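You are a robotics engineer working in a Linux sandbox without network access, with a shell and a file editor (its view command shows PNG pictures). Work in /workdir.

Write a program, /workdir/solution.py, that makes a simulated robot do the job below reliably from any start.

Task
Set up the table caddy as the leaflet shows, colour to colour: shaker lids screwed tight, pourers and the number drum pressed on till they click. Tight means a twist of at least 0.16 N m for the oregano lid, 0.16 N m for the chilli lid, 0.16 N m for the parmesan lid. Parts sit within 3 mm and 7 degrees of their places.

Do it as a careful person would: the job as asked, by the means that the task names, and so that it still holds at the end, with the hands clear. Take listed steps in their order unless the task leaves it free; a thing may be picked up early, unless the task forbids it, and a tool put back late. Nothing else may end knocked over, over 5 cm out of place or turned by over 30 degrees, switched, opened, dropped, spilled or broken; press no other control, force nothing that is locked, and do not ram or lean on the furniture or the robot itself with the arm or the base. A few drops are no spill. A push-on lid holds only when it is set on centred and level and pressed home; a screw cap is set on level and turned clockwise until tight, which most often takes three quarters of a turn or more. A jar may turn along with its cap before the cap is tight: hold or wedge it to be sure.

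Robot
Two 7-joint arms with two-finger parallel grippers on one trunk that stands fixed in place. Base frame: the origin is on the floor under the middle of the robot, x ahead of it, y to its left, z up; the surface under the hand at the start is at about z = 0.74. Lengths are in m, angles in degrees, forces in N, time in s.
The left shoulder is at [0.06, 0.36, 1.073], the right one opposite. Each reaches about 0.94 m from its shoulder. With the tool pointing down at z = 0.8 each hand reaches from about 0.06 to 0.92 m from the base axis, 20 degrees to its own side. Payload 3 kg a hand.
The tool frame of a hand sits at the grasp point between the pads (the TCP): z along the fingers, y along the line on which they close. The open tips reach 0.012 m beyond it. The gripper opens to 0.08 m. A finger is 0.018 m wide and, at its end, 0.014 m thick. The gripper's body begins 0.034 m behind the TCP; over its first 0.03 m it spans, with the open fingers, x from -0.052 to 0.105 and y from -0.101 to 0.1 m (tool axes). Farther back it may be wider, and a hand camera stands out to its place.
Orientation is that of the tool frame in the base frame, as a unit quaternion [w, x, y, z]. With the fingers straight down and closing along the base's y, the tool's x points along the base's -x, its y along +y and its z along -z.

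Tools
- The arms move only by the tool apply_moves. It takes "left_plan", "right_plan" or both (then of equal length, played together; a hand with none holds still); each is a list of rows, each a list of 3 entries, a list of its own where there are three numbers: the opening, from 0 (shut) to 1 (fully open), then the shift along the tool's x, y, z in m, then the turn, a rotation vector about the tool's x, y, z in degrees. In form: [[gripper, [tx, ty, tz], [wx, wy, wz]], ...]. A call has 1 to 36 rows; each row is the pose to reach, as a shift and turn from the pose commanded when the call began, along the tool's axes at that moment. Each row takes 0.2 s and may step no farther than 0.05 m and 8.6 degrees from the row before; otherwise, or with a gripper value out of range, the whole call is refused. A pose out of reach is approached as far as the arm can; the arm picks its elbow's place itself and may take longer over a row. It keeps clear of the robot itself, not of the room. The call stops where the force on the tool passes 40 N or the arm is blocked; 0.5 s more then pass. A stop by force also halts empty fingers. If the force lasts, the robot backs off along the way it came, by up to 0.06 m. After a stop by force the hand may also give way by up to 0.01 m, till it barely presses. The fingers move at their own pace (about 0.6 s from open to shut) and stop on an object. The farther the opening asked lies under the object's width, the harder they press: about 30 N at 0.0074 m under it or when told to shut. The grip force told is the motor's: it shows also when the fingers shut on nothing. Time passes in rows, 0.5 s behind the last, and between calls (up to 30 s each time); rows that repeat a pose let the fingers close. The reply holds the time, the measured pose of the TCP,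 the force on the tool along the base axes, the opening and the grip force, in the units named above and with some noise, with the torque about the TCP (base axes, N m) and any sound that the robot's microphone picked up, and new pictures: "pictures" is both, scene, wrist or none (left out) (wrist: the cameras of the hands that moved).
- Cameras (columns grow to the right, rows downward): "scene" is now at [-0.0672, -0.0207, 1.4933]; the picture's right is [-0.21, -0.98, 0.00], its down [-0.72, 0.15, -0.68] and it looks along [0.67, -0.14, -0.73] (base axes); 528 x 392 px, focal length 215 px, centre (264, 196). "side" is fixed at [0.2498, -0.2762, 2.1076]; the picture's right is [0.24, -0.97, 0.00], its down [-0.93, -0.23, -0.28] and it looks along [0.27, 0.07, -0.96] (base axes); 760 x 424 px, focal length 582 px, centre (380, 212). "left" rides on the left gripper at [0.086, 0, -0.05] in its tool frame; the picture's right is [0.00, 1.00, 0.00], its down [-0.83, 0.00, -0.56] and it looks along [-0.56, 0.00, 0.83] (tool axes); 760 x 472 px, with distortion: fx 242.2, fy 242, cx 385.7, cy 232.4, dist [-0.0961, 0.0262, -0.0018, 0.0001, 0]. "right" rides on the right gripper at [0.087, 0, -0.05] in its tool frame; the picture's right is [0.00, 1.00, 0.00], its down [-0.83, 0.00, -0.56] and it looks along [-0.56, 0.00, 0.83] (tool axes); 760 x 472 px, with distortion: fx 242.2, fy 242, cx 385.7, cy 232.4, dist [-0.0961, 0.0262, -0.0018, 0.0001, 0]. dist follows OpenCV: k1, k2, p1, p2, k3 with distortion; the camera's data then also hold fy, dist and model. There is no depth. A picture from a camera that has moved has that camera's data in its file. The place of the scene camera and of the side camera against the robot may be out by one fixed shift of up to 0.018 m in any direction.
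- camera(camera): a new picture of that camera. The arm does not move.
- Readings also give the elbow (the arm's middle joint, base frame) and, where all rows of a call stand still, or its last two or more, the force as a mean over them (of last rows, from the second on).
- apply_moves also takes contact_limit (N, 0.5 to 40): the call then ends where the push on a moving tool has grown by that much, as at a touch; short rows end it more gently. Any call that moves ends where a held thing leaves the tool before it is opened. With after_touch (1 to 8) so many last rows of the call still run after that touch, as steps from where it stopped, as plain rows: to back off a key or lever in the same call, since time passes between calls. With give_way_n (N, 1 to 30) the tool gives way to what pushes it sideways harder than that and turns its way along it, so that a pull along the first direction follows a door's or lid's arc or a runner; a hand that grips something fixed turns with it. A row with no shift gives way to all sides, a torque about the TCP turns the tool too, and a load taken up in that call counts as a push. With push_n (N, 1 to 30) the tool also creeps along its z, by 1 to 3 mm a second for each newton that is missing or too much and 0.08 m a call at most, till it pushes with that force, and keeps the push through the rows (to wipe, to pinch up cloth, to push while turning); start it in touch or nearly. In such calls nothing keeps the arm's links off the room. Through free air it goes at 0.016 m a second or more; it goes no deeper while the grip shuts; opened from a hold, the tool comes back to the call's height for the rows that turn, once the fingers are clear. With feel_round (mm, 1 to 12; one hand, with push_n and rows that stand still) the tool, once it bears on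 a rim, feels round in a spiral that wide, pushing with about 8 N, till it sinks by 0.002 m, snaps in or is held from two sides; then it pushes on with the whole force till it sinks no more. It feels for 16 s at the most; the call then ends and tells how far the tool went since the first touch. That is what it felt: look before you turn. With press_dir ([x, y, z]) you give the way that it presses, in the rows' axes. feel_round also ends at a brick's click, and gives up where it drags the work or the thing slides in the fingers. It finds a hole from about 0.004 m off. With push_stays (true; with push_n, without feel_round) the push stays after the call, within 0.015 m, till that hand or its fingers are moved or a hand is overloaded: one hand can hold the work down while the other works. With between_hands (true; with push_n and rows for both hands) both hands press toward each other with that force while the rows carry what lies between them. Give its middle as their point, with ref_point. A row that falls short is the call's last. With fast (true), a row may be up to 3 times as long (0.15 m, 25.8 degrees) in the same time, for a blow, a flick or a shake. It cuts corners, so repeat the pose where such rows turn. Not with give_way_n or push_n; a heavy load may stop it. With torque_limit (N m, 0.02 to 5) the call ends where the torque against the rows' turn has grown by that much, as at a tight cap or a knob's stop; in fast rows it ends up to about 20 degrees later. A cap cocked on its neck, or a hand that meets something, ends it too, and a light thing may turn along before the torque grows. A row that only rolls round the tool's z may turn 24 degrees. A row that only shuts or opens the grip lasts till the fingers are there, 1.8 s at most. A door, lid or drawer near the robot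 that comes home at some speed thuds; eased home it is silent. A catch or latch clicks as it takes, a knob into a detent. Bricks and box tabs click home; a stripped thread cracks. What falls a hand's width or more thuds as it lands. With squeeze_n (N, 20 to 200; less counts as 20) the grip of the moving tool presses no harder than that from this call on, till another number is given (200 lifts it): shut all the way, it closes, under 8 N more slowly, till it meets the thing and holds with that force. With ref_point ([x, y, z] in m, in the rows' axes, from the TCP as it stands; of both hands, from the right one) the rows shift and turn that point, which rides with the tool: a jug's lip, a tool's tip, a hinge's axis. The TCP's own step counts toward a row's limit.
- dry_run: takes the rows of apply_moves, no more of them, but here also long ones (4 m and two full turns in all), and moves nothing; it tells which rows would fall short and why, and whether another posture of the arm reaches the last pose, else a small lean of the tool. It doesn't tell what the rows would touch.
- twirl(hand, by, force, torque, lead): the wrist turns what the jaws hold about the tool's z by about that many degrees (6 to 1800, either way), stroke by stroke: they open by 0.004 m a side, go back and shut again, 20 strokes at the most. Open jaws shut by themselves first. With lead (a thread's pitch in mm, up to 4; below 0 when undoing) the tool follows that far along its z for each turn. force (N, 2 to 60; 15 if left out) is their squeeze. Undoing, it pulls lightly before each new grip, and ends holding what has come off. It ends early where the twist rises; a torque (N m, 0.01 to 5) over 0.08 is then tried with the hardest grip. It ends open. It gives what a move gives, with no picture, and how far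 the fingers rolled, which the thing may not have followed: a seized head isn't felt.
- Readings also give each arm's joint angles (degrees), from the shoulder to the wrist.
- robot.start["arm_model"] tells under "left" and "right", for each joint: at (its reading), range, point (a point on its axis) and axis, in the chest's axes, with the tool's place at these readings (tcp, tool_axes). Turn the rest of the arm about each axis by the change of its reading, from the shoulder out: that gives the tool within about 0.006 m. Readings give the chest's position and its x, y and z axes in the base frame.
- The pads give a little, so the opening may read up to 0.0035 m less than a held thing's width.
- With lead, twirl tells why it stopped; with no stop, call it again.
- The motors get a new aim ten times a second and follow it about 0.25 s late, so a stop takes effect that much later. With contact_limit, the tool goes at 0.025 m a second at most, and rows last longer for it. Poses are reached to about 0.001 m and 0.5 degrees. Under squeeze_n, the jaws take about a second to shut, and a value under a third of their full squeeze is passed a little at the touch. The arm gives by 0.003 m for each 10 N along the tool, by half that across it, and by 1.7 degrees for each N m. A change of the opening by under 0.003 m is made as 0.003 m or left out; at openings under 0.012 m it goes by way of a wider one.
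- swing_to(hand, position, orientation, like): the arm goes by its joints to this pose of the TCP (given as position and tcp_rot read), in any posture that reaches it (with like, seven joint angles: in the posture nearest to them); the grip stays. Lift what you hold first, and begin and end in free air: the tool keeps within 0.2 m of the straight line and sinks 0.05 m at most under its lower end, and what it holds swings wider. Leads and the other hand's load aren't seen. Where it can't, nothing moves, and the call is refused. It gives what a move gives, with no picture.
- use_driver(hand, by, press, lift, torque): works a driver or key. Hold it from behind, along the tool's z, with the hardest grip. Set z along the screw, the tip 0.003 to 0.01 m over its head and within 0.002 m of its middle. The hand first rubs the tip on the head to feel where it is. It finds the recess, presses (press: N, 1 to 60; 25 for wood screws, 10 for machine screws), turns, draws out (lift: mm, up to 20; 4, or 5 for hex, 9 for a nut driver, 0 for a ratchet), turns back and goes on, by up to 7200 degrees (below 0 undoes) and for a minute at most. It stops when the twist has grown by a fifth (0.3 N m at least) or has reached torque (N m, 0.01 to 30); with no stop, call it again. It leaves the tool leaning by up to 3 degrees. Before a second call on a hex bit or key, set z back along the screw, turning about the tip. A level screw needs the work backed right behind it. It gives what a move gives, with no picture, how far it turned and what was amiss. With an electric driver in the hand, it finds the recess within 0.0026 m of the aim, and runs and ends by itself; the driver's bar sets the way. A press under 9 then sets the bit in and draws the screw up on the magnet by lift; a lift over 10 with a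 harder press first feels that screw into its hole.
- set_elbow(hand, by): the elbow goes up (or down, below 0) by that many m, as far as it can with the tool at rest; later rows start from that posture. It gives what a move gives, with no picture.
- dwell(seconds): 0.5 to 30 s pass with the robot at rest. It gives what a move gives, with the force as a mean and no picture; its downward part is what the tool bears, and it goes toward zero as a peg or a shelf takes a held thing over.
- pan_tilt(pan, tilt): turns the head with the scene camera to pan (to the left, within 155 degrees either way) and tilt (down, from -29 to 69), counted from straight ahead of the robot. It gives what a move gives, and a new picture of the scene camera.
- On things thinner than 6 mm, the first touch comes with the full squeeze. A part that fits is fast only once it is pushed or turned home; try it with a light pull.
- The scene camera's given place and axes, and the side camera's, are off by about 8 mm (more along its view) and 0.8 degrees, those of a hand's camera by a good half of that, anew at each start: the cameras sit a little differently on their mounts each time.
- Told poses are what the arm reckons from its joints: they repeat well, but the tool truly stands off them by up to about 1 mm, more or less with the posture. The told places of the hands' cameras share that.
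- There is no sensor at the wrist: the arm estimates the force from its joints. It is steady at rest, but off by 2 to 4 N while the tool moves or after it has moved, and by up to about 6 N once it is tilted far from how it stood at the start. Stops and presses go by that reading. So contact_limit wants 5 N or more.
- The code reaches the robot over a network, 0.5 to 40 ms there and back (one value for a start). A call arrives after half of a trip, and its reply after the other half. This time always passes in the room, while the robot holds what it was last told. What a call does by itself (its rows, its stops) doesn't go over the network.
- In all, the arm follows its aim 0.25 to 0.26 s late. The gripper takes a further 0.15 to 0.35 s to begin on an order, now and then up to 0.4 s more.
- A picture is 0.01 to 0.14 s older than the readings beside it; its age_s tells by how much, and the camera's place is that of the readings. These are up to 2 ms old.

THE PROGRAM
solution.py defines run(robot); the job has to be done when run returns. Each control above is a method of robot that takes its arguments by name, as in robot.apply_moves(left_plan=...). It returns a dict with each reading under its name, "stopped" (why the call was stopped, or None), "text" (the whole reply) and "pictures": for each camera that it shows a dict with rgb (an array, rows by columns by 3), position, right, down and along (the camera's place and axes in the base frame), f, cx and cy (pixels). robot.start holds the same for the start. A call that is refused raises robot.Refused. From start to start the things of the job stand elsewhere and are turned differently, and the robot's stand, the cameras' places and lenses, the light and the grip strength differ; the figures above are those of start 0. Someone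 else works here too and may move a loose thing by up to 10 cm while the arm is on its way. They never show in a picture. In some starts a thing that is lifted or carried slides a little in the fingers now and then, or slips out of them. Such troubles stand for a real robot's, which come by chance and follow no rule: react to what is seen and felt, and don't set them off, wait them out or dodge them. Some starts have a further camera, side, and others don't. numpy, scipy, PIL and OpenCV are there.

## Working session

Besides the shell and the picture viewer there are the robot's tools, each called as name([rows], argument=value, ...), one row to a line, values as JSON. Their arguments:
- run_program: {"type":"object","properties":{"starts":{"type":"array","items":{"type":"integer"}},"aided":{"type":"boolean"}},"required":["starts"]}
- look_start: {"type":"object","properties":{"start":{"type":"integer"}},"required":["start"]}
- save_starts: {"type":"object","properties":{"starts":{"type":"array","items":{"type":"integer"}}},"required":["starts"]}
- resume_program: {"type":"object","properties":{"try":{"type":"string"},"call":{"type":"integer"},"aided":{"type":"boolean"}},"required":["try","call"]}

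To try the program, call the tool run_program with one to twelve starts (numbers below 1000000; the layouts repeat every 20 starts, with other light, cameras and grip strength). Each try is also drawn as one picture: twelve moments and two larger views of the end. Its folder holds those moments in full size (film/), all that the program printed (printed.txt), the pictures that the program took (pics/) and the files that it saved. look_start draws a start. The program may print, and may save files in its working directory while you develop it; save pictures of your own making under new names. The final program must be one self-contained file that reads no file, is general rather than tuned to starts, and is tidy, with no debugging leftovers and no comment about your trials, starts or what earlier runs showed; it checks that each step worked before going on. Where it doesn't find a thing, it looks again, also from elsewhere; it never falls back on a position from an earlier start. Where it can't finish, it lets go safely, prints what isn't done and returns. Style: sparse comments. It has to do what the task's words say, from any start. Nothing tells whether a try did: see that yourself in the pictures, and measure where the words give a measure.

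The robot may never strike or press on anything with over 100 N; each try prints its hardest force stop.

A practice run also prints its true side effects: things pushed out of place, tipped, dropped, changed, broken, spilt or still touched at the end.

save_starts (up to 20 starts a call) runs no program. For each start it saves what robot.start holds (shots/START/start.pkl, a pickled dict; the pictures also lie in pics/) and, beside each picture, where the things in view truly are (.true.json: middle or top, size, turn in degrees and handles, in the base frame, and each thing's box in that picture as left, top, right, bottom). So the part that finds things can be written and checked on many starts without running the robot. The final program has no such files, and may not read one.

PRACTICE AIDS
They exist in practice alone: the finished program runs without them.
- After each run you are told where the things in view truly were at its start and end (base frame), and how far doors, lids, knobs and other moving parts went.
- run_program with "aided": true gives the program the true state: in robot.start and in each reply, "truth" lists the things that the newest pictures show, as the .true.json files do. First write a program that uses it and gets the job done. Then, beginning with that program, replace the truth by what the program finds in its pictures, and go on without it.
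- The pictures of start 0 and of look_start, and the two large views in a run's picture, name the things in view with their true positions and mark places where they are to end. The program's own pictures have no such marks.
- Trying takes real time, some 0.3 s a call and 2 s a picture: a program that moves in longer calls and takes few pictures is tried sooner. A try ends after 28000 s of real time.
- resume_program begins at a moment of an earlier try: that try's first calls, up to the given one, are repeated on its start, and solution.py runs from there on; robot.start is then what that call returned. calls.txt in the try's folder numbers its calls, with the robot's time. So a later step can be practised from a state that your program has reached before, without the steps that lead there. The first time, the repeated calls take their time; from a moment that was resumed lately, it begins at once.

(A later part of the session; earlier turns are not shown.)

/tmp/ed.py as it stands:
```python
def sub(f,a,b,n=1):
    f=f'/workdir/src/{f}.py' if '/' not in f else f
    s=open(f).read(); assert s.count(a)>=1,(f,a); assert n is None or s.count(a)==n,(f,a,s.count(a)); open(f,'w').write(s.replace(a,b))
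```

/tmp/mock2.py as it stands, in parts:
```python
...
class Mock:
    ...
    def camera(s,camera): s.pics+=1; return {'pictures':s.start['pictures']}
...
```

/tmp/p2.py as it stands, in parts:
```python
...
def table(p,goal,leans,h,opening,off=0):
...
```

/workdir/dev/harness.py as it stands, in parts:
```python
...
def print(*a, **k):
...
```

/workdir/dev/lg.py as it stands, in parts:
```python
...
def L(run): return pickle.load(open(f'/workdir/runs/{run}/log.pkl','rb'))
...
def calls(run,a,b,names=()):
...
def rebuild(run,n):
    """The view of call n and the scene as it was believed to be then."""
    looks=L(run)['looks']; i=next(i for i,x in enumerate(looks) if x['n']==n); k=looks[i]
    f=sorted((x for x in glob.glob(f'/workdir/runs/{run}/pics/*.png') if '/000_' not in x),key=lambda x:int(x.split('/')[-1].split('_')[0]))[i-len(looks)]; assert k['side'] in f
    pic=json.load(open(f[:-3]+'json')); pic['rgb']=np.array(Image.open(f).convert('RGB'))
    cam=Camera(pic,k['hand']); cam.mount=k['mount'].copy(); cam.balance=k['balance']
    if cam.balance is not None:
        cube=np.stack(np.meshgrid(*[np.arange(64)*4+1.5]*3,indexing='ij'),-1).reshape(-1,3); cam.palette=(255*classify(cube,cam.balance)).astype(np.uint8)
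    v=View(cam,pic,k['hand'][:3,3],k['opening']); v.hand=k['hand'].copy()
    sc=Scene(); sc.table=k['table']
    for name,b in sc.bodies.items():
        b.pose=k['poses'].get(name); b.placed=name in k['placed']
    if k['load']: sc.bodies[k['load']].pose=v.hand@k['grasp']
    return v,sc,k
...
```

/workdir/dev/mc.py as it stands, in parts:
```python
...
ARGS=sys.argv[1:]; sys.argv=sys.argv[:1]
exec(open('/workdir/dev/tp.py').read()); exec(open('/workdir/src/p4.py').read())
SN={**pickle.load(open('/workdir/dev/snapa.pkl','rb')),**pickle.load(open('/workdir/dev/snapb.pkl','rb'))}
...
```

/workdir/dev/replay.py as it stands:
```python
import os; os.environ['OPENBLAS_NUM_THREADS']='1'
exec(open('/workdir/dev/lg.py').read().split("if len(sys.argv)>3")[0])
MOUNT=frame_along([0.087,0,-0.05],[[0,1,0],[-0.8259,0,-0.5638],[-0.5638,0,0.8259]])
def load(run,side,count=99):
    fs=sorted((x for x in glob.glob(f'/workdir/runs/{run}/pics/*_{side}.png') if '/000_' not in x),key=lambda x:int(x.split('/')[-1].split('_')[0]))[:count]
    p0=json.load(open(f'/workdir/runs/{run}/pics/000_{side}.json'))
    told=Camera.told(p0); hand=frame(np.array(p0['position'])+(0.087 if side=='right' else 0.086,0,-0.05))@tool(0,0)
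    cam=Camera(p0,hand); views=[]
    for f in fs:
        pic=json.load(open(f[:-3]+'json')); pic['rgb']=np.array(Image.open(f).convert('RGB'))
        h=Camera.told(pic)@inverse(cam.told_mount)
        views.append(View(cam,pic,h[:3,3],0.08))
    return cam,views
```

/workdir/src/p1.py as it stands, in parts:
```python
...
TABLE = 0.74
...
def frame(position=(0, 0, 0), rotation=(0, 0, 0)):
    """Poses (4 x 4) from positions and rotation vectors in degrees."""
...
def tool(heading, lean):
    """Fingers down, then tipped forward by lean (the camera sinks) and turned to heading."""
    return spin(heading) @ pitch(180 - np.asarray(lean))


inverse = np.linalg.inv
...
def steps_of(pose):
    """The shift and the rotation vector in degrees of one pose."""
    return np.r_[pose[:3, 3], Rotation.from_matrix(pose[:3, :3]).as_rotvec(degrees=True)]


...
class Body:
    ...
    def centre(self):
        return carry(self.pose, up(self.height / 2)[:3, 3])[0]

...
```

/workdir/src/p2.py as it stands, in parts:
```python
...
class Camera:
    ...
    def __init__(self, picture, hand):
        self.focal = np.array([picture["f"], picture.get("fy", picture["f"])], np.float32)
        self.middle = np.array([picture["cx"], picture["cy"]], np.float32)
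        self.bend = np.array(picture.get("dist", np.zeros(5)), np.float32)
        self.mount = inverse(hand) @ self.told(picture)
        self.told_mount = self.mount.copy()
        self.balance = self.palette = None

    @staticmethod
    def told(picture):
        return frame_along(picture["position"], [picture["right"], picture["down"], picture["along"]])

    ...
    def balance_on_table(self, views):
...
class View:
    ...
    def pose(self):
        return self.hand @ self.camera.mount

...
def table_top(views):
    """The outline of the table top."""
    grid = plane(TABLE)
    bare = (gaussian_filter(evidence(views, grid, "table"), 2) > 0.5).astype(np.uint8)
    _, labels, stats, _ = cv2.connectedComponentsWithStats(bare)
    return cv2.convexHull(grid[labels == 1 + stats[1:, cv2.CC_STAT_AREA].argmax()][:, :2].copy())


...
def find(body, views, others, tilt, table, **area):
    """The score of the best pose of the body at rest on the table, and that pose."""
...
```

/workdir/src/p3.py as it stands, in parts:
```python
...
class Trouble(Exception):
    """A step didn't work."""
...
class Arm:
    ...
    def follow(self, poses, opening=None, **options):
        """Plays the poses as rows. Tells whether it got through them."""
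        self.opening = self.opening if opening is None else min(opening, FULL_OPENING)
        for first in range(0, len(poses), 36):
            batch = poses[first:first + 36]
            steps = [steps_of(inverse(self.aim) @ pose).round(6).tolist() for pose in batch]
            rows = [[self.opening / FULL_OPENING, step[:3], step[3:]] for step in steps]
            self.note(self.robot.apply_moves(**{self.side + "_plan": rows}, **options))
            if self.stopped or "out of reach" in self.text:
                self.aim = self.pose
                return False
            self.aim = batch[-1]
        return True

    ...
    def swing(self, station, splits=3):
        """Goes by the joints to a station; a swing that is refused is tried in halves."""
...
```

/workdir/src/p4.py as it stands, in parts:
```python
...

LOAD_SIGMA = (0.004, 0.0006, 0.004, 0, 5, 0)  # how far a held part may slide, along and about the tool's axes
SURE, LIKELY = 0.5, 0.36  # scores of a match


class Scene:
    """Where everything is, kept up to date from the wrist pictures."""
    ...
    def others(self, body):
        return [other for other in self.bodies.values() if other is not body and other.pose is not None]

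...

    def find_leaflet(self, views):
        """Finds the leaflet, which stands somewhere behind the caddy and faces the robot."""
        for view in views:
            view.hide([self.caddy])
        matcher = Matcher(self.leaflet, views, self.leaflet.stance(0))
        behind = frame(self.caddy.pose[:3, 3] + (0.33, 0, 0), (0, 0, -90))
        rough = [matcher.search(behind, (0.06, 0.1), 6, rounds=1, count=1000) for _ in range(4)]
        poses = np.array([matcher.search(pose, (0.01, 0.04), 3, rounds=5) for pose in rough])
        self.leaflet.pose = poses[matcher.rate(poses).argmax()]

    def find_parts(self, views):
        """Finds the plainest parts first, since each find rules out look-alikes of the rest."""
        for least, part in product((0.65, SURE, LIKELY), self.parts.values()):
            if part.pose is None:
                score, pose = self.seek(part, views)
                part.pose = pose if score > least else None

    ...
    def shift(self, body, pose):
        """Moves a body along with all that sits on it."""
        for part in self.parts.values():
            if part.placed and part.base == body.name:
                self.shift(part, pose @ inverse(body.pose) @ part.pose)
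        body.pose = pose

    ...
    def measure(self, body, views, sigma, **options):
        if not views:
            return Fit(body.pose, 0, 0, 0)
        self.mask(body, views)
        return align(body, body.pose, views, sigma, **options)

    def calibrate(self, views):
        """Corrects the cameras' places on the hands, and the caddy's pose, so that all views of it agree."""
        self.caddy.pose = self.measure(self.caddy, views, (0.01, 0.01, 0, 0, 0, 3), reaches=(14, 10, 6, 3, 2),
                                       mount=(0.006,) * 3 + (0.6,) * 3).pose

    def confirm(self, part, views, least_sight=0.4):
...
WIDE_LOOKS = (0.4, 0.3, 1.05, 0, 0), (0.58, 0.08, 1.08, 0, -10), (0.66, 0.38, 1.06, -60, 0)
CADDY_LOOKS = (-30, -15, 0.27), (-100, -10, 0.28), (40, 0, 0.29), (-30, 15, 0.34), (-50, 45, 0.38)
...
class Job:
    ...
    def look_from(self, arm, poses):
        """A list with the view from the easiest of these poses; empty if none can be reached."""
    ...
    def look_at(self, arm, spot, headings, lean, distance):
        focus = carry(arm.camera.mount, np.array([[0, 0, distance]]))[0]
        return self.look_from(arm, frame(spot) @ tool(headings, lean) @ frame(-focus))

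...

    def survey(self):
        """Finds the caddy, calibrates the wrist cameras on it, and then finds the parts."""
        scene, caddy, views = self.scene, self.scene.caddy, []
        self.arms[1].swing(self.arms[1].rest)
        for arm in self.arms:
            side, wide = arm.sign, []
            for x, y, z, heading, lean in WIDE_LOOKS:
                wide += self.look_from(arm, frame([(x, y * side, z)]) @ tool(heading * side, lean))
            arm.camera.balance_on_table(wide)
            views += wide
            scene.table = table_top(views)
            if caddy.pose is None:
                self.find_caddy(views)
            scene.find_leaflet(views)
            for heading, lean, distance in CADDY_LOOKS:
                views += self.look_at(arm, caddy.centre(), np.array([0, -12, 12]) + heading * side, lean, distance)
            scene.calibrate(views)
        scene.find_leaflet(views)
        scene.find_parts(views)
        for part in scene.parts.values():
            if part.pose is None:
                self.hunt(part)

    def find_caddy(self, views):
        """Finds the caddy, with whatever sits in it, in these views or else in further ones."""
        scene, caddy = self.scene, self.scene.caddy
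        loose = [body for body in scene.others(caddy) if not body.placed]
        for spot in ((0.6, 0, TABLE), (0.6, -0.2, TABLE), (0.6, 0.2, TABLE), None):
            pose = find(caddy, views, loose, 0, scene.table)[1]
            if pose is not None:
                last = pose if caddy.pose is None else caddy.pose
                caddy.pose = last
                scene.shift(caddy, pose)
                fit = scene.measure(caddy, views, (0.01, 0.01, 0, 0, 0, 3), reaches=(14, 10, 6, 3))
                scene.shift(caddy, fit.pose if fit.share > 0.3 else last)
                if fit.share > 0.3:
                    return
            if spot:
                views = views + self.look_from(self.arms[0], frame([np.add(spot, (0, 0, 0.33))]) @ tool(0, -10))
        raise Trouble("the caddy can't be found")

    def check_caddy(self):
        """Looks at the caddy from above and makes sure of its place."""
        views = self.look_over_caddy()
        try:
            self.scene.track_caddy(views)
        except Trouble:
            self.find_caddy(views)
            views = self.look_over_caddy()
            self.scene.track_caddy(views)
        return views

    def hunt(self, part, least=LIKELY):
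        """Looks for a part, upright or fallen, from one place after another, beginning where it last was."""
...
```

```bash
cd /workdir && cat > dev/x_mount.py <<'EOF'
exec(open('/workdir/dev/replay.py').read())
rng=np.random.default_rng(int(sys.argv[1]))
SIG=(0.004,0.004,0.01,0.6,0.6,0.6)
def nsurvey(run):
    lines=[l.split() for l in open(f'runs/{run}/calls.txt')]
    k=next(i for i,l in enumerate(lines) if l[-1]=='apply_moves')
    return sum(l[-1]=='camera' for l in lines[:k])
for run in sorted(glob.glob('runs/030_start*'))[int(sys.argv[1])::2]:
    run=run.split('/')[-1]
    if run.endswith('102'): continue
    fs=sorted((x for x in glob.glob(f'/workdir/runs/{run}/pics/*.png') if '/000_' not in x),key=lambda x:int(x.split('/')[-1].split('_')[0]))
    sides=[('right' if 'right' in f else 'left') for f in fs[:17]]
    nr=sides.index('left'); nl=min(8,(sides[nr:]+['right']).index('right'))
    R,vr=load(run,'right',nr); Lc,vl=load(run,'left',nl)
    R.balance_on_table(vr[:3]); Lc.balance_on_table(vl[:3])
    sc=Scene(); sc.table=table_top(vr[:3]); c=sc.caddy
    c.pose=find(c,vr[:3],[],0,sc.table)[1]
    def cal(vs,reaches=(14,10,6,3,2)):
        fit=sc.measure(c,vs,(0.01,0.01,0,0,0,3),reaches=reaches,mount=SIG); c.pose=fit.pose; return fit.share
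    cal(vr[:3]); cal(vr); cal(vr+vl); cal(vr+vl)
    good=R.mount.copy(),Lc.mount.copy(),c.pose.copy()
    print(run,nr,nl,[(steps_of(inverse(k.told_mount)@k.mount)*([1000]*3+[1]*3)).round(1) for k in (R,Lc)],flush=True)
    for rep in range(4):
        errs=[np.array([0.003,0.003,0.008,0.35,0.35,0.35])*rng.standard_normal(6)*1.6 for _ in range(2)]
        for e in errs: e[2]=rng.choice([-1,1])*0.028
        R.mount=good[0]@frame(errs[0][:3],errs[0][3:]); Lc.mount=good[1]@frame(errs[1][:3],errs[1][3:])
        sc.table=table_top(vr[:3]); t=time.time()
        s,c.pose=find(c,vr[:3],[],0,sc.table)
        if c.pose is None: print('   not found'); continue
        a=cal(vr[:3]); b=cal(vr); d=cal(vr+vl); 
        e=[(steps_of(inverse(g)@k)*([1000]*3+[1]*3)) for g,k in zip(good,(R.mount,Lc.mount,c.pose))]
        d2=cal(vr+vl)
        e2=[(steps_of(inverse(g)@k)*([1000]*3+[1]*3)) for g,k in zip(good,(R.mount,Lc.mount,c.pose))]
        print(f'   score {s:.2f} shares {a:.2f} {b:.2f} {d:.2f} {d2:.2f} err',np.array([abs(x[:3]).max() for x in e]).round(1),np.array([abs(x[:3]).max() for x in e2]).round(1),f'{time.time()-t:.1f}s',flush=True)
EOF
(python3 dev/x_mount.py 0 > /tmp/m0.txt 2>&1 &) ; python3 dev/x_mount.py 1 > /tmp/m1.txt 2>&1; sleep 20; cat /tmp/m0.txt /tmp/m1.txt
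```

```text
030_start100 8 7 [array([-5.5,  2.9,  3.1, -0.4,  0.6,  0.1]), array([ 7.2, -4.9,  1.6,  0.6, -0.1,  0.5])]
   score 0.39 shares 0.92 0.89 0.80 0.82 err [0.1 0.6 0. ] [0.  0.1 0. ] 2.0s
   score 0.33 shares 0.92 0.89 0.82 0.82 err [0.  0.2 0. ] [0. 0. 0.] 2.0s
   score 0.42 shares 0.91 0.89 0.80 0.82 err [0.  0.9 0. ] [0.  0.1 0. ] 2.0s
   score 0.35 shares 0.91 0.89 0.82 0.82 err [0.1 1.  0.1] [0.  0.1 0. ] 2.0s
030_start104 8 8 [array([ 0.7,  1.3,  1.7, -0.5,  0.2,  0. ]), array([ 0.1, -2.1, -4.7, -0.4,  0.4,  0.2])]
   score 0.32 shares 0.89 0.94 0.95 0.95 err [0.1 0.4 0.1] [0. 0. 0.] 2.0s
   score 0.39 shares 0.94 0.94 0.95 0.95 err [0.1 0.5 0. ] [0. 0. 0.] 2.1s
   score 0.32 shares 0.91 0.94 0.95 0.95 err [0.  0.1 0. ] [0. 0. 0.] 2.1s
   score 0.32 shares 0.90 0.94 0.94 0.95 err [0.  0.2 0. ] [0. 0. 0.] 2.1s
030_start106 8 8 [array([-2. , -1.3, -2.9, -0. ,  0.1,  0.1]), array([-0.5, -1. , -1. ,  0.5, -0.1, -0.7])]
   score 0.40 shares 0.91 0.92 0.90 0.91 err [0.  0.1 0. ] [0. 0. 0.] 2.0s
   score 0.40 shares 0.91 0.92 0.91 0.91 err [0.  0.2 0.1] [0. 0. 0.] 2.0s
   score 0.40 shares 0.92 0.92 0.89 0.91 err [0.1 0.4 0.1] [0. 0. 0.] 1.9s
   score 0.25 shares 0.93 0.92 0.89 0.91 err [0.  0.1 0. ] [0. 0. 0.] 1.9s
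030_start108 8 8 [array([ 1.2, -0.8, -5. ,  0.1, -0.1,  0.5]), array([  2.3,   1.8, -15.2,  -0.3,   0. ,   0.4])]
   score 0.37 shares 0.91 0.93 0.90 0.90 err [0.  0.1 0. ] [0. 0. 0.] 2.0s
   score 0.32 shares 0.92 0.93 0.88 0.90 err [0.2 0.9 0.2] [0.  0.1 0. ] 2.0s
   score 0.30 shares 0.91 0.93 0.89 0.90 err [0.1 0.4 0.1] [0. 0. 0.] 2.0s
   score 0.34 shares 0.91 0.93 0.88 0.90 err [0.2 0.4 0.1] [0. 0. 0.] 2.1s
030_start110 8 8 [array([  2.1,  -2.9, -10.3,  -0.5,  -0.1,  -0.6]), array([ 1.1,  1.4, -5.7,  0.1,  0.6,  0. ])]
   score 0.23 shares 0.82 0.89 0.86 0.87 err [0.1 0.1 0. ] [0. 0. 0.] 1.8s
   score 0.33 shares 0.78 0.89 0.87 0.87 err [0.1 0.2 0. ] [0. 0. 0.] 1.8s
   not found
   score 0.36 shares 0.80 0.89 0.87 0.87 err [0.3 0.3 0.2] [0. 0. 0.] 1.9s
030_start101 8 8 [array([  1.7,  -4.3, -11.8,  -0.6,  -0.3,   0.4]), array([ 0.4,  1.2,  2.5, -0.3, -0.1,  0.2])]
   score 0.39 shares 0.87 0.92 0.89 0.89 err [0.1 0.1 0. ] [0. 0. 0.] 2.0s
   score 0.46 shares 0.90 0.92 0.88 0.89 err [0.  0.3 0. ] [0. 0. 0.] 2.1s
   score 0.30 shares 0.87 0.92 0.89 0.89 err [0.1 0.5 0.1] [0. 0. 0.] 2.1s
   score 0.23 shares 0.84 0.92 0.89 0.89 err [0.1 0.1 0. ] [0. 0. 0.] 2.1s
030_start103 8 8 [array([-2.8,  2.1,  5.7, -0. , -0.2, -0.1]), array([ 1. , -0.7,  3.5, -0.3,  0.8,  0. ])]
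   score 0.41 shares 0.86 0.92 0.91 0.92 err [0.1 0.1 0. ] [0. 0. 0.] 2.0s
   score 0.40 shares 0.86 0.92 0.91 0.92 err [0.1 0.1 0. ] [0. 0. 0.] 2.0s
   score 0.23 shares 0.86 0.92 0.92 0.92 err [0.1 0.1 0.1] [0. 0. 0.] 2.0s
   score 0.51 shares 0.90 0.92 0.91 0.92 err [0.1 0.4 0.1] [0. 0. 0.] 2.0s
030_start105 9 8 [array([-0.5,  2.9,  9.9,  0.5, -0.4,  0.4]), array([-1.4,  4. , -0.2, -0.5, -0.2,  0. ])]
   score 0.25 shares 0.92 0.94 0.94 0.94 err [0.1 0.2 0.1] [0. 0. 0.] 2.3s
   score 0.25 shares 0.92 0.94 0.92 0.94 err [0.4 1.1 0.4] [0.1 0.2 0.1] 2.3s
   score 0.41 shares 0.94 0.94 0.94 0.94 err [0.1 0.5 0.1] [0.  0.1 0. ] 2.1s
   score 0.41 shares 0.92 0.94 0.94 0.94 err [0.1 0.2 0.1] [0. 0. 0.] 2.1s
030_start107 8 8 [array([-2. , -2. ,  7.4,  0.2, -0.2,  0.1]), array([ 0.2,  4.9,  2.4, -0. ,  0. ,  0.5])]
   score 0.33 shares 0.90 0.93 0.90 0.91 err [0.  0.2 0. ] [0. 0. 0.] 1.9s
   score 0.40 shares 0.93 0.93 0.90 0.91 err [0.1 0.1 0. ] [0. 0. 0.] 1.9s
   score 0.43 shares 0.91 0.94 0.90 0.91 err [0.  0.2 0. ] [0. 0. 0.] 2.0s
   score 0.25 shares 0.90 0.94 0.89 0.91 err [0.1 0.2 0. ] [0. 0. 0.] 2.1s
030_start109 8 8 [array([-1.8,  2.2, -4.5,  0.2, -0.2,  0. ]), array([-4.5, -0.1, -4.4, -0.4, -0.1, -0.3])]
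   score 0.35 shares 0.83 0.93 0.94 0.94 err [0.1 0.2 0. ] [0. 0. 0.] 1.8s
   score 0.32 shares 0.83 0.93 0.93 0.94 err [0.  0.1 0. ] [0. 0. 0.] 1.9s
   score 0.45 shares 0.88 0.92 0.93 0.94 err [0.  0.2 0. ] [0. 0. 0.] 1.9s
   score 0.29 shares 0.84 0.93 0.94 0.94 err [0.1 0.1 0.1] [0. 0. 0.] 1.9s
030_start111 7 8 [array([ 5.1, -0.1,  4.6, -0.4, -0.3, -0.3]), array([ 2.7, -0.8,  4.9, -0.3,  0.2,  0.3])]
   score 0.35 shares 0.91 0.91 0.85 0.86 err [0.  0.2 0. ] [0. 0. 0.] 1.8s
   score 0.23 shares 0.81 0.90 0.86 0.86 err [0.  0.2 0. ] [0. 0. 0.] 1.9s
   score 0.27 shares 0.81 0.91 0.86 0.86 err [0.  0.2 0. ] [0. 0. 0.] 1.8s
   score 0.45 shares 0.89 0.91 0.85 0.86 err [0.1 0.3 0. ] [0. 0. 0.] 1.8s
```

```bash
cd /workdir && cat dev/x_cal.py; cat runs/030_start110/printed.txt; grep -n -i "stop\|force" runs/030_start110/calls.txt | head; wc -l runs/030_start110/calls.txt; ls runs/030_start110
```

```text
exec(open('/workdir/dev/lg.py').read())
for run in sorted(os.path.basename(p) for p in glob.glob(f'/workdir/runs/{sys.argv[1]}_*')):
    s=run
    for side in ('left','right'):
        es=[]
        for k in [k for k in L(run)['looks'] if k['side']==side and k['phase'].startswith('closed')][:8]:
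            v,sc,k=rebuild(run,k['n']); w=k['opening']
            g=cv2.GaussianBlur(v.rgb.astype(np.float32).mean(2),(0,0),.7)
            ys=np.arange(.006,.0145,.0002); edges=[]
            for sg in(-1,1):
                pts=np.array([[(0.0085,sg*(w/2+y),z) for y in ys] for z in np.linspace(-.005,.005,7)])
                u=v.project(carry(v.hand,pts.reshape(-1,3))).astype(np.float32).reshape(7,-1,2)
                pr=cv2.remap(g,u,None,cv2.INTER_LINEAR).mean(0); edges.append(ys[np.gradient(pr).argmax()])
            es.append((edges[1]-edges[0])/2*1e3)
        n=len([k for k in L(run)['looks'] if k['side']==side and k['phase']==''])
        s+=f' {side} n{n} {np.median(es):5.1f} (mad {np.median(abs(es-np.median(es))):.1f})' if es else ''
    print(s,flush=True)
napkin bundle: the right arm was held up: stopped in row 4 (right hand): the held thing left the tool; the commanded pose is now the measured one
chilli shaker: the left arm was held up: stopped in row 4 (left hand): the held thing left the tool; the commanded pose is now the measured one
The caddy is set up.
546 runs/030_start110/calls.txt
calls.txt
film
film.png
pics
printed.txt
solution.py
```

```bash
cd /workdir && sed -n 95,190p src/p3.py; sed -n 305,356p src/p4.py
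```

```text
class Arm:
    """One arm, with the pose it was last sent to (aim) and the part it holds (load, at grasp in the tool frame)."""

    def __init__(self, robot, side):
        self.robot, self.side = robot, side
        self.sign = 1 if side == "left" else -1
        self.chain = Chain(robot.start, side)
        self.note(robot.start)
        self.aim, self.opening = self.pose, FULL_OPENING
        self.camera = Camera(robot.start["pictures"][side], self.pose)
        self.load = self.grasp = self.seen = self.origin = None
        rest = frame((0.3, 0.48 * self.sign, 1.12)) @ tool(0, 0)
        self.rest = Station(rest, self.chain.solve(rest[None])[0][0])

    @property
    def station(self):
        return Station(self.pose, self.joints)

    def note(self, reply):
        w, x, y, z = reply[self.side + "_tcp_rot"]
        self.pose = frame(reply[self.side + "_position"], Rotation.from_quat([x, y, z, w]).as_rotvec(degrees=True))
        self.joints = np.radians(reply[self.side + "_joint angles"])
        self.width = reply[self.side + "_gripper_width"]
        self.force = np.array(reply.get(self.side + "_mean force", reply[self.side + "_contact_force"]))
        self.text, self.stopped = reply.get("text", ""), reply.get("stopped")
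        self.clicked = any("heard" in row and ("snap" in row or "click" in row) for row in self.text.splitlines())

    def follow(self, poses, opening=None, **options):
        """Plays the poses as rows. Tells whether it got through them."""
        self.opening = self.opening if opening is None else min(opening, FULL_OPENING)
        for first in range(0, len(poses), 36):
            batch = poses[first:first + 36]
            steps = [steps_of(inverse(self.aim) @ pose).round(6).tolist() for pose in batch]
            rows = [[self.opening / FULL_OPENING, step[:3], step[3:]] for step in steps]
            self.note(self.robot.apply_moves(**{self.side + "_plan": rows}, **options))
            if self.stopped or "out of reach" in self.text:
                self.aim = self.pose
                return False
            self.aim = batch[-1]
        return True

    def move(self, pose, opening=None, step=0.045, hold=1, **options):
        """Moves straight to a pose in free air."""
        if not self.follow(line(self.aim, pose, step) + [pose] * hold, opening, **options):
            raise Trouble(f"the {self.side} arm was held up: {self.stopped}")
        slack = steps_of(inverse(pose) @ self.pose)
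        if hold and (np.linalg.norm(slack[:3]) > 0.0012 or np.linalg.norm(slack[3:]) > 0.4):
            self.aim = self.pose

    def rise(self, height, **options):
        self.move(up(height + max(0, self.pose[2, 3] - self.aim[2, 3])) @ self.aim, **options)

    def push(self, poses, force):
        """Plays the poses while pushing down, which leaves the aim under the hand."""
        if self.follow(poses, push_n=force, press_dir=(-self.aim[2, :3]).tolist()):
            self.aim = up(self.pose[2, 3] - GIVE * self.force[2] - self.aim[2, 3]) @ self.aim

    def rub(self, start, end, force):
        """Presses the fingertips on at start, takes them to end and lifts them off. Gives the pose they got to."""
        above, near, end = up(0.012) @ start, up(0.003) @ start, up(0.003) @ end
        if not self.follow(line(self.aim, above, turn=24) + [above, above, near], fast=True):
            raise Trouble(f"the {self.side} hand can't get back to the start of its stroke")
        self.push([self.aim] * 6 + line(self.aim, end, 0.002) + [end], force)
        reached = self.pose
        self.follow(line(self.aim, reached, 0.004))  # slackens the arm, so that it can't spring sideways
        self.rise(0.014)
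        return reached

    def set_fingers(self, opening):
        self.follow([self.aim], opening)

    def holds_load(self):
        return self.load is not None and self.width > 0.004

    def swing(self, station, splits=3):
        """Goes by the joints to a station; a swing that is refused is tried in halves."""
        x, y, z, w = Rotation.from_matrix(station.pose[:3, :3]).as_quat()
        try:
            self.note(self.robot.swing_to(hand=self.side, position=station.pose[:3, 3].tolist(),
                                          orientation=[w, x, y, z], like=np.degrees(station.joints).tolist()))
        except self.robot.Refused as refusal:
            if not splits:
                raise Trouble(f"the {self.side} arm can't go there: {refusal}") from None
            joints = (self.joints + station.joints) / 2
            self.swing(Station(self.chain.forward(joints[None])[0][0], joints), splits - 1)
            self.swing(station, splits - 1)
            return
        self.aim = self.pose if self.stopped else station.pose
        if self.stopped:
            raise Trouble(f"the {self.side} arm was held up: {self.stopped}")

    def look(self):
        picture = self.robot.camera(camera=self.side)["pictures"][self.side]
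        return View(self.camera, picture, self.pose[:3, 3], self.width)


    def pick(self, part, plan):
        arm, scene = plan.arm, self.scene
        planned, grip = part.pose, inverse(part.pose) @ plan.start.pose
        lying = tilt_of(planned) > 45
        part.width, opening = plan.width, plan.width + PICK_PLAY
        clear = carry(planned, part.corners)[:, 2].max() + 0.02 - plan.start.pose[2, 3]
        self.travel(arm, plan.start, clear + 0.05)
        views = []
        for low in (False, True):
            if low:
                arm.set_fingers(opening)
                arm.move(up(clear) @ part.pose @ grip)
            views.append(arm.look())
            if not scene.confirm(part, views[-1:]) and not part.faint:
                self.hunt(part)
                part.faint = part.pose is not None and np.linalg.norm((part.pose - planned)[:3, 3]) < 0.01
                raise Outdated()
            scene.confirm_around(part, views[-1:])
            moved = np.linalg.norm(carry(part.pose, part.corners) - carry(planned, part.corners), axis=1).max()
            if moved > 0.03 or abs(tilt_of(part.pose) - tilt_of(planned)) > 5:
                raise Outdated()
            station = plan.start._replace(pose=part.pose @ grip)
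            room = self.planner.least_gap(carry(station.pose[None], hand_points(opening)), [part])[0]
            if room < -0.001 or self.planner.in_the_way(arm, station, opening, part):
                raise Outdated()
        sigma = (0.002, 0.002, 0.0005, 0, 0, 2 * (lying or part.turns > 0))
        fit = scene.measure(part, views, sigma, pivot=frame(part.centre()), reaches=(4, 2))
        part.pose = fit.pose if fit.share > 0.35 else part.pose
        part.pose = up(planned[2, 3] - part.pose[2, 3]) @ part.pose
        target = part.pose @ grip
        if np.linalg.norm((target - arm.aim)[:2, 3]) > 0.003:
            arm.move(up(clear) @ target, hold=0)
        arm.move(target, step=0.005, contact_limit=12)
        self.close(arm, part)
        arm.origin = plan.start._replace(pose=target), part.pose
        self.take_over(arm, part, grip)

    def close(self, arm, part):
        arm.set_fingers(0)
        arm.move(arm.aim)
        if abs(arm.width - part.width) > 0.005:
            arm.set_fingers(part.width + PICK_PLAY)
            part.faint = False
            raise Trouble("it isn't between the fingers as planned")

    def take_over(self, arm, part, grip):
        """Works out how the part sits between the fingers that have just closed on it."""
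        view = arm.look()
        held = inverse(view.hand) @ part.pose
        held[:3] = Rotation.align_vectors([(0, 1, 0)], [held[:3, :3] @ grip[:3, 1]])[0].as_matrix() @ held[:3]
        held[1, 3] -= (held @ grip)[1, 3]
```

```bash
cd /workdir && cp -r src src_bak_030 && cat /tmp/ed.py && cat > /tmp/e.py <<'EOF'
exec(open('/tmp/ed.py').read())
sub('p4','''LOAD_SIGMA = (0.004, 0.0006, 0.004, 0, 5, 0)  # how far a held part may slide, along and about the tool's axes
''','''LOAD_SIGMA = (0.004, 0.0006, 0.004, 0, 5, 0)  # how far a held part may slide, along and about the tool's axes
MOUNT_SIGMA = (0.004, 0.004, 0.01, 0.6, 0.6, 0.6)  # how far a wrist camera may be from its told place
''')
sub('p4','''    def find_leaflet(self, views):
''','''    def find_caddy(self, views):
        """Finds the caddy, with whatever sits in it. The first find also calibrates the camera roughly."""
        caddy, last = self.caddy, self.caddy.pose
        loose = [body for body in self.others(caddy) if not body.placed]
        for pose in (find(caddy, some, loose, 0, self.table)[1] for some in (views, views[-1:])):
            if pose is not None and last is None:
                caddy.pose = pose
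                if self.calibrate(views) > 0.6:
                    return True
                caddy.pose = None
                views[0].camera.reset()
            elif pose is not None:
                self.shift(caddy, pose)
                fit = self.measure(caddy, views, (0.01, 0.01, 0, 0, 0, 3), reaches=(14, 10, 6, 3))
                self.shift(caddy, fit.pose if fit.share > 0.3 else last)
                if fit.share > 0.3:
                    return True
        return False

    def find_leaflet(self, views):
''')
sub('p4','''        """Corrects the cameras' places on the hands, and the caddy's pose, so that all views of it agree."""
        self.caddy.pose = self.measure(self.caddy, views, (0.01, 0.01, 0, 0, 0, 3), reaches=(14, 10, 6, 3, 2),
                                       mount=(0.006,) * 3 + (0.6,) * 3).pose
''','''        """Corrects the cameras' places on the hands and the caddy's pose. Gives how well its views then agree."""
        for _ in range(2):
            fit = self.measure(self.caddy, views, (0.01, 0.01, 0, 0, 0, 3), reaches=(14, 10, 6, 3, 2), mount=MOUNT_SIGMA)
            self.caddy.pose = fit.pose
        return fit.share
''')
EOF
python3 /tmp/e.py; cat dev/build.py; sed -n 1,80p dev/harness.py 2>/dev/null || ls dev
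```

```text
def sub(f,a,b,n=1):
    f=f'/workdir/src/{f}.py' if '/' not in f else f
    s=open(f).read(); assert s.count(a)>=1,(f,a); assert n is None or s.count(a)==n,(f,a,s.count(a)); open(f,'w').write(s.replace(a,b))
import sys
src=''.join(open(f'/workdir/src/p{i}.py').read() for i in (1,2,3,4))
if len(sys.argv)>1 and sys.argv[1]=='final': open('/workdir/solution.py','w').write(src)
else:
    resume=sys.argv[2] if len(sys.argv)>2 and sys.argv[2]!='-' else None
    extra=sys.argv[3] if len(sys.argv)>3 else ''
    open('/workdir/solution.py','w').write(src+open('/workdir/dev/harness.py').read()+f'\nRESUME = {resume!r}\n'+extra+'\n')


# ================= dev harness =================
import pickle, time, traceback, os
np.set_printoptions(precision=1, suppress=True, linewidth=220)
H = dict(log=[], looks=[], truth={}, n=0, t=0, job=None, phase='')


def say(*a):
    with open('dev.txt', 'a') as f: print(f"[{H['n']} {H['t']:.0f}s]", *a, file=f)


_print = print
def print(*a, **k):
    if 'file' not in k:
        say('PRINT', *a)
        import sys
        e = sys.exc_info()[1]
        if e is not None and not isinstance(e, Trouble): say('TRACEBACK', traceback.format_exc())
    _print(*a, **k)


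class Rec:
    def __init__(s, robot):
        s.__dict__.update(robot=robot, start=robot.start, Refused=robot.Refused)
        for t in robot.start.get('truth', []): H['truth'][t['name']] = t

    def __getattr__(s, n):
        if n.startswith('__'): raise AttributeError(n)
        def f(**kw):
            H['n'] += 1
            try: r = getattr(s.robot, n)(**kw)
            except s.Refused as e:
                say('REFUSED', n, e); H['n'] -= 1; raise
            H['t'] = r.get('time_s', H['t'])
            for t in r.get('truth', []): H['truth'][t['name']] = dict(t, n=H['n'])
            H['log'].append((H['n'], n, kw, {k: v for k, v in r.items() if k != 'pictures'}))
            if n != 'camera':
                extra = [l for l in r['text'].split('\n') if not l.startswith(('left_', 'right_', 'chest', 'head', 'time_s', 'left joints', 'right joints', 'pictures')) and 'changed by as much' not in l]
                extra = [l for l in extra if 'stops so far' not in l]
                if extra: say('   >', n, ' | '.join(extra)[:260])
            return r
        return f


def terr(body, pose=None):
    t = H['truth'].get(body.name)
    pose = body.pose if pose is None else pose
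    if not t or pose is None: return '?'
    d = (carry(pose, np.array([[0, 0, body.height / 2]]))[0] - t['centre']) * 1e3
    return f"{d} tilt {tilt_of(pose):.1f}/{t['tilt']}" + ('' if H['n'] - t.get('n', 0) < 2 else ' (old)')


def wrap(cls, name, before=None, after=None):
    old = getattr(cls, name)
    def new(self, *a, **k):
        if before: before(self, *a, **k)
        r = old(self, *a, **k)
        if after: after(self, r, *a, **k)
        return r
    setattr(cls, name, new)


def snap(arm, view):
    sc = H['job'].scene
    H['looks'].append(dict(n=H['n'], side=arm.side, hand=view.hand.copy(), opening=view.opening, mount=arm.camera.mount.copy(), phase=H['phase'],
        balance=arm.camera.balance, poses={k: None if b.pose is None else b.pose.copy() for k, b in sc.bodies.items()}, load=arm.load and arm.load.name, grasp=arm.grasp,
        placed=[k for k, b in sc.bodies.items() if b.placed], truth=dict(H['truth']), table=sc.table))


def phase(label):
    def f(self, *a, **k): H['phase'] = label
    return f


def lean_of(p): return np.degrees(np.arctan2(-p[2, 0], -p[2, 2]))
def head_of(p): return np.degrees(np.arctan2(-p[0, 1], p[1, 1]))


def checkpoint(job, part):
```

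```bash
cd /workdir && cat > /tmp/e.py <<'EOF'
exec(open('/tmp/ed.py').read())
s=open('/workdir/src/p4.py').read()
a=s.index('    def survey(self):'); b=s.index('    def check_caddy(self):')
new='''    def look_round(self, least):
        """Finds the caddy and calibrates the wrist cameras on it, till their views agree to least. Gives the views."""
        scene, caddy, views = self.scene, self.scene.caddy, []
        caddy.pose = None
        for arm in self.arms:
            side, wide = arm.sign, []
            arm.camera.reset()
            for x, y, z, heading, lean in WIDE_LOOKS:
                wide += self.look_from(arm, frame([(x, y * side, z)]) @ tool(heading * side, lean))
            arm.camera.balance_on_table(wide)
            views += wide
            scene.table = table_top(views)
            if caddy.pose is None:
                self.find_caddy(views)
            scene.find_leaflet(views)
            for heading, lean, distance in CADDY_LOOKS:
                views += self.look_at(arm, caddy.centre(), np.array([0, -12, 12]) + heading * side, lean, distance)
            if scene.calibrate(views) < least:
                raise Trouble("the views of the caddy don't agree")
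        return views

    def survey(self):
        """Finds everything on the table."""
        self.arms[1].swing(self.arms[1].rest)
        for least in (0.72, 0.62, 0.5):
            try:
                views = self.look_round(least)
                break
            except Trouble as trouble:
                print(f"survey: {trouble}")
        else:
            raise Trouble("the cameras can't be calibrated on the caddy")
        self.scene.find_leaflet(views)
        self.scene.find_parts(views)
        for part in self.scene.parts.values():
            if part.pose is None:
                self.hunt(part)

    def find_caddy(self, views):
        """Finds the caddy in these views, or else in further ones."""
        places = [(0.6, y, TABLE + 0.33) for y in (0.2, -0.2, 0)]
        while not self.scene.find_caddy(views):
            if not places:
                raise Trouble("the caddy can't be found")
            views = views + self.look_from(self.arms[0], frame([places.pop()]) @ tool(0, -10))

'''
open('/workdir/src/p4.py','w').write(s[:a]+new+s[b:])
sub('p2','''        self.mount = inverse(hand) @ self.told(picture)
        self.told_mount = self.mount.copy()
        self.balance = self.palette = None
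''','''        self.mount = self.told_mount = inverse(hand) @ self.told(picture)
        self.balance = self.palette = None
''')
sub('p4','''            arm.camera.reset()
''','''            arm.camera.mount = arm.camera.told_mount
''')
sub('p4','''                caddy.pose = None
                views[0].camera.reset()
''','''                caddy.pose, views[0].camera.mount = None, views[0].camera.told_mount
''')
sub('p4','''            fit = self.measure(self.caddy, views, (0.01, 0.01, 0, 0, 0, 3), reaches=(14, 10, 6, 3, 2), mount=MOUNT_SIGMA)
''','''            fit = self.measure(self.caddy, views, CADDY_SIGMA, reaches=(14, 10, 6, 3, 2), mount=MOUNT_SIGMA)
''')
sub('p4','''fit = self.measure(caddy, views, (0.01, 0.01, 0, 0, 0, 3), reaches=(14, 10, 6, 3))''','''fit = self.measure(caddy, views, CADDY_SIGMA, reaches=(14, 10, 6, 3))''')
sub('p4','''MOUNT_SIGMA = (0.004''','''CADDY_SIGMA = (0.01, 0.01, 0, 0, 0, 3)  # how far the caddy may be from where a search finds it
MOUNT_SIGMA = (0.004''')
EOF
python3 /tmp/e.py; sed -n 60,90p dev/lg.py; sed -n 80,200p dev/harness.py | grep -n "survey\|find_caddy\|calibrate"; ls runs | cut -c1-3 | uniq -c | tr '\n' ' '
```

```text
    later=L(run)['looks'][len(looks):]
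    for k in looks:
        v,sc,_=rebuild(run,k['n']); h=k['side']
        if h not in cams:
            last=[x for x in L(run)['looks'] if x['side']==h][-1]; cam=cams[h]=v.camera; cam.mount=last['mount'].copy(); cam.balance=last['balance']
            cube=np.stack(np.meshgrid(*[np.arange(64)*4+1.5]*3,indexing='ij'),-1).reshape(-1,3); cam.palette=(255*classify(cube,cam.balance)).astype(np.uint8)
        v.camera=cams[h]; views.append(v)
    sc=Scene(); k=later[0]; sc.table=k['table']; sc.caddy.pose=k['poses']['table caddy']; sc.leaflet.pose=k['poses']['leaflet']
    return views,sc,looks[-1]['truth']
def state(run,n):
    class U(pickle.Unpickler):
        def persistent_load(s,k): return globals()[k]
    return U(open(f'/workdir/runs/{run}/state_{n}.pkl','rb')).load()
4:    over = {k: job.__dict__.pop(k) for k in ('survey', 'make_room', 'install') if k in job.__dict__}
42:    wrap(Job, 'survey', after=lambda j, r: say('survey', '; '.join(f"{''.join(w[:2] for w in k.split())} {terr(b).split(' tilt')[0]}" for k, b in j.scene.bodies.items())))
78:            self.survey = self.make_room = lambda *a: None; self.robot = robot
      1 002       1 003       1 004       2 005       1 006       1 007       1 008       1 009       1 010       1 011      12 012       5 014       6 015       1 016       6 017       1 018       1 019       6 020       6 021       3 022       6 023       2 024       2 025      10 026       1 027      12 028       2 029      12 030 
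```

```bash
cd /workdir && cat > dev/x_cal2.py <<'EOF'
exec(open('/workdir/dev/lg.py').read().split("if len(sys.argv)>3")[0])
runs=sorted(os.path.basename(os.path.dirname(p)) for p in glob.glob('/workdir/runs/02*/log.pkl'))[int(sys.argv[1])::2]
for run in runs:
    log=L(run)
    if not log['log'] or log['log'][0][0]!=1 or not log['looks'] or log['looks'][0]['phase']!='' or log['looks'][0]['poses']['table caddy'] is not None: continue
    looks=[k for k in log['looks'] if k['phase']=='' and sum(p is not None for p in k['poses'].values())<=2]
    cams={}; views=[]
    for k in looks:
        v,_,_=rebuild(run,k['n']); h=k['side']
        if h not in cams: cams[h]=v.camera; v.camera.told_mount=v.camera.mount.copy()
        v.camera=cams[h]; views.append(v)
    vr=[v for v in views if v.camera is cams['right']]; vl=[v for v in views if v.camera is cams['left']]
    cams['right'].balance_on_table(vr[:3]); cams['left'].balance_on_table(vl[:3])
    sc=Scene(); sc.table=table_top(vr[:3]); ok=sc.find_caddy(vr[:3])
    if not ok: print(run,'NOT FOUND'); continue
    sc.find_leaflet(vr[:3]); a=sc.calibrate(vr); sc.find_leaflet(vr+vl[:3]); b=sc.calibrate(views)
    later=[k for k in log['looks'] if k['phase']!=''][0]
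    t=looks[-1]['truth']['table caddy']
    old=later['poses']['table caddy']
    dm=[]
    for h in ('right','left'):
        last=[x for x in log['looks'] if x['side']==h][-1]['mount']
        dm.append(abs(steps_of(inverse(last)@cams[h].mount)[:3]).max()*1e3)
    first=[k for k in log['looks'] if sum(p is not None for p in k['poses'].values())>2][0]['poses']['table caddy']
    print(run,len(vr),len(vl),f'{a:.2f} {b:.2f}','new',((sc.caddy.pose[:2,3]-t['centre'][:2])*1e3).round(1),'old',((first[:2,3]-t['centre'][:2])*1e3).round(1),'mount change',np.round(dm,1),flush=True)
EOF
(python3 dev/x_cal2.py 0 > /tmp/m0.txt 2>&1 &) ; python3 dev/x_cal2.py 1 > /tmp/m1.txt 2>&1; sleep 15; cat /tmp/m0.txt /tmp/m1.txt | sort
```

```text
020_start21 7 7 0.91 0.94 new [-0.1  0.4] old [0.2 0.6] mount change [1.3 1. ]
020_start23 7 7 0.95 0.96 new [-0.   0.1] old [ 0.1 -0.2] mount change [0.4 0.5]
020_start25 7 7 0.94 0.96 new [-0.1 -0. ] old [-0.3 -0.2] mount change [0.8 1.1]
020_start26 7 7 0.94 0.96 new [ 0.3 -0. ] old [0.1 0.2] mount change [1.1 0.4]
020_start29 7 7 0.95 0.96 new [ 0.6 -0.4] old [ 0.7 -0.4] mount change [0.4 0.3]
020_start36 7 6 0.97 0.96 new [-0.5  0.5] old [-0.4 -0. ] mount change [0.9 0.2]
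021_start25 8 8 0.92 0.95 new [-0.2 -0. ] old [-0.2 -0. ] mount change [0.1 0.1]
021_start27 8 8 0.93 0.95 new [-0.5 -0.3] old [-0.5 -0.3] mount change [0.1 0.2]
021_start29 8 8 0.92 0.94 new [ 0.6 -0.4] old [ 0.6 -0.4] mount change [0.1 0.1]
021_start30 8 8 0.91 0.93 new [ 1.3 -0.4] old [ 1.3 -0.4] mount change [0.1 0.1]
021_start32 8 8 0.85 0.90 new [ 0.3 -0.3] old [ 0.3 -0.3] mount change [0.2 0.1]
021_start33 9 8 0.92 0.94 new [-1. -1.] old [-1.  -0.9] mount change [0.1 0.1]
022_start29 8 8 0.92 0.94 new [ 0.6 -0.4] old [ 0.6 -0.4] mount change [0.1 0.1]
022_start32 8 8 0.86 0.91 new [ 0.2 -0.5] old [ 0.2 -0.5] mount change [0.3 0.1]
022_start33 8 8 0.91 0.94 new [-0.9 -0.9] old [-0.9 -0.9] mount change [0.  0.1]
023_start30 8 8 0.91 0.93 new [ 1.4 -0.3] old [ 1.4 -0.3] mount change [0.1 0.1]
023_start34 8 8 0.93 0.95 new [-0.2  0.2] old [-0.1  0.1] mount change [0.1 0.2]
023_start35 8 8 0.92 0.94 new [-0.  0.] old [0. 0.] mount change [0.  0.1]
023_start37 8 8 0.90 0.93 new [0.  0.1] old [0.1 0.1] mount change [0.2 0.2]
023_start38 8 8 0.92 0.95 new [ 0.3 -0.1] old [ 0.3 -0.1] mount change [0.1 0.2]
023_start39 8 8 0.95 0.96 new [0.8 0.1] old [0.8 0.1] mount change [0.  0.1]
024_start29 8 8 0.92 0.94 new [ 0.6 -0.4] old [ 0.6 -0.4] mount change [0.1 0.1]
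024_start32 8 8 0.88 0.92 new [ 0.2 -0.6] old [ 0.2 -0.6] mount change [0.2 0.2]
025_start29 8 8 0.92 0.94 new [ 0.6 -0.3] old [ 0.6 -0.3] mount change [0.1 0.1]
025_start33 9 8 0.92 0.94 new [-0.8 -0.9] old [-0.8 -0.9] mount change [0.1 0.1]
026_start40 8 7 0.92 0.91 new [0.3 0.1] old [0.3 0.1] mount change [0.1 0.1]
026_start41 8 8 0.94 0.93 new [-0.1  0.6] old [-0.1  0.6] mount change [0.1 0.1]
026_start42 8 8 0.95 0.95 new [-0.1 -0.7] old [-0.1 -0.7] mount change [0.  0.1]
026_start43 8 8 0.94 0.95 new [ 0.4 -0.1] old [ 0.4 -0.1] mount change [0. 0.]
026_start44 9 8 0.96 0.97 new [-0.2 -0.2] old [-0.3 -0.1] mount change [0.1 0.1]
026_start48 8 8 0.96 0.96 new [0.1 0. ] old [0.1 0. ] mount change [0. 0.]
026_start51 7 8 0.95 0.96 new [0.2 0.4] old [0.2 0.4] mount change [0.1 0.1]
026_start56 8 7 0.95 0.95 new [-0.5 -0.4] old [-0.4 -0.4] mount change [0.2 0.2]
026_start57 8 8 0.92 0.94 new [-0.2  0.3] old [-0.2  0.3] mount change [0.  0.1]
026_start62 8 8 0.95 0.96 new [ 0.2 -0.8] old [ 0.1 -0.8] mount change [0.1 0.1]
028_start41 8 8 0.94 0.93 new [-0.1  0.6] old [-0.1  0.6] mount change [0.  0.1]
028_start45 8 8 0.92 0.93 new [-0.3 -0.7] old [-0.3 -0.7] mount change [0.  0.3]
028_start46 8 8 0.92 0.94 new [0.3 0.6] old [0.3 0.6] mount change [0.  0.1]
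028_start47 8 8 0.93 0.94 new [ 0.1 -0.2] old [ 0.1 -0.2] mount change [0. 0.]
028_start49 8 8 0.93 0.93 new [ 1.4 -0.3] old [ 1.4 -0.3] mount change [0. 0.]
028_start50 8 8 0.90 0.93 new [ 0.5 -0.4] old [ 0.5 -0.4] mount change [0.  0.1]
028_start52 8 8 0.91 0.93 new [0.2 0.4] old [0.2 0.4] mount change [0.  0.2]
028_start53 8 8 0.96 0.96 new [-0.1 -0.1] old [-0.1 -0.1] mount change [0.  0.1]
028_start54 9 8 0.95 0.95 new [-0.1  0. ] old [-0.1  0. ] mount change [0.1 0. ]
028_start55 8 8 0.93 0.95 new [-0.5  0.1] old [-0.5  0.1] mount change [0.  0.1]
028_start71 7 8 0.93 0.94 new [-0.  -0.5] old [-0.  -0.5] mount change [0. 0.]
028_start76 8 7 0.90 0.86 new [-0.2 -0.9] old [-0.2 -1. ] mount change [0.2 0.1]
029_start1 8 8 0.93 0.95 new [-0.1  0.2] old [-0.1  0.2] mount change [0.  0.1]
029_start7 8 8 0.93 0.95 new [-0.5 -0.5] old [-0.5 -0.5] mount change [0. 0.]
```

```bash
cd /workdir && python3 dev/build.py dev && python3 -c "import ast;ast.parse(open('solution.py').read())" && awk 'length>120' src/*.py | head; cat dev/sum.py | head -30
```

```text
import sys,glob,re
for f in sorted(x for p in sys.argv[1:] for x in glob.glob(f'/workdir/runs/{p}*/dev.txt')):
    print('##',f.split('/')[-2]); cur=''; probes={}; conf=[]
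    for l in open(f):
        l=l.rstrip()
        if '=====' in l: cur=l.split('===== ')[1]
        if 'lower h=' in l: probes[cur]=probes.get(cur,0)+1
        m=re.search(r'confirm (.*) True (\d\.\d+)/(\d\.\d+) moved (\d+)',l)
        if m and int(m[4])<6:
            if float(m[2])<.45: conf.append(m[1]+' '+m[2])
            continue
        if re.search(r'TRACEBACK|TURN OVER|DETOUR|UNSEEN|PRINT|RECOVER|HUNT|hunted|confirm.*(False|moved \d\d|moved [6-9])|REFUSED|aside|drawn|cpu|heard: (?!snap)|left the tool|passed its limit|blocked|short',l) and 'is set up' not in l: print('  ',l[:200])
    print('   probes',{k:v for k,v in probes.items() if v>1},'low',conf)
```

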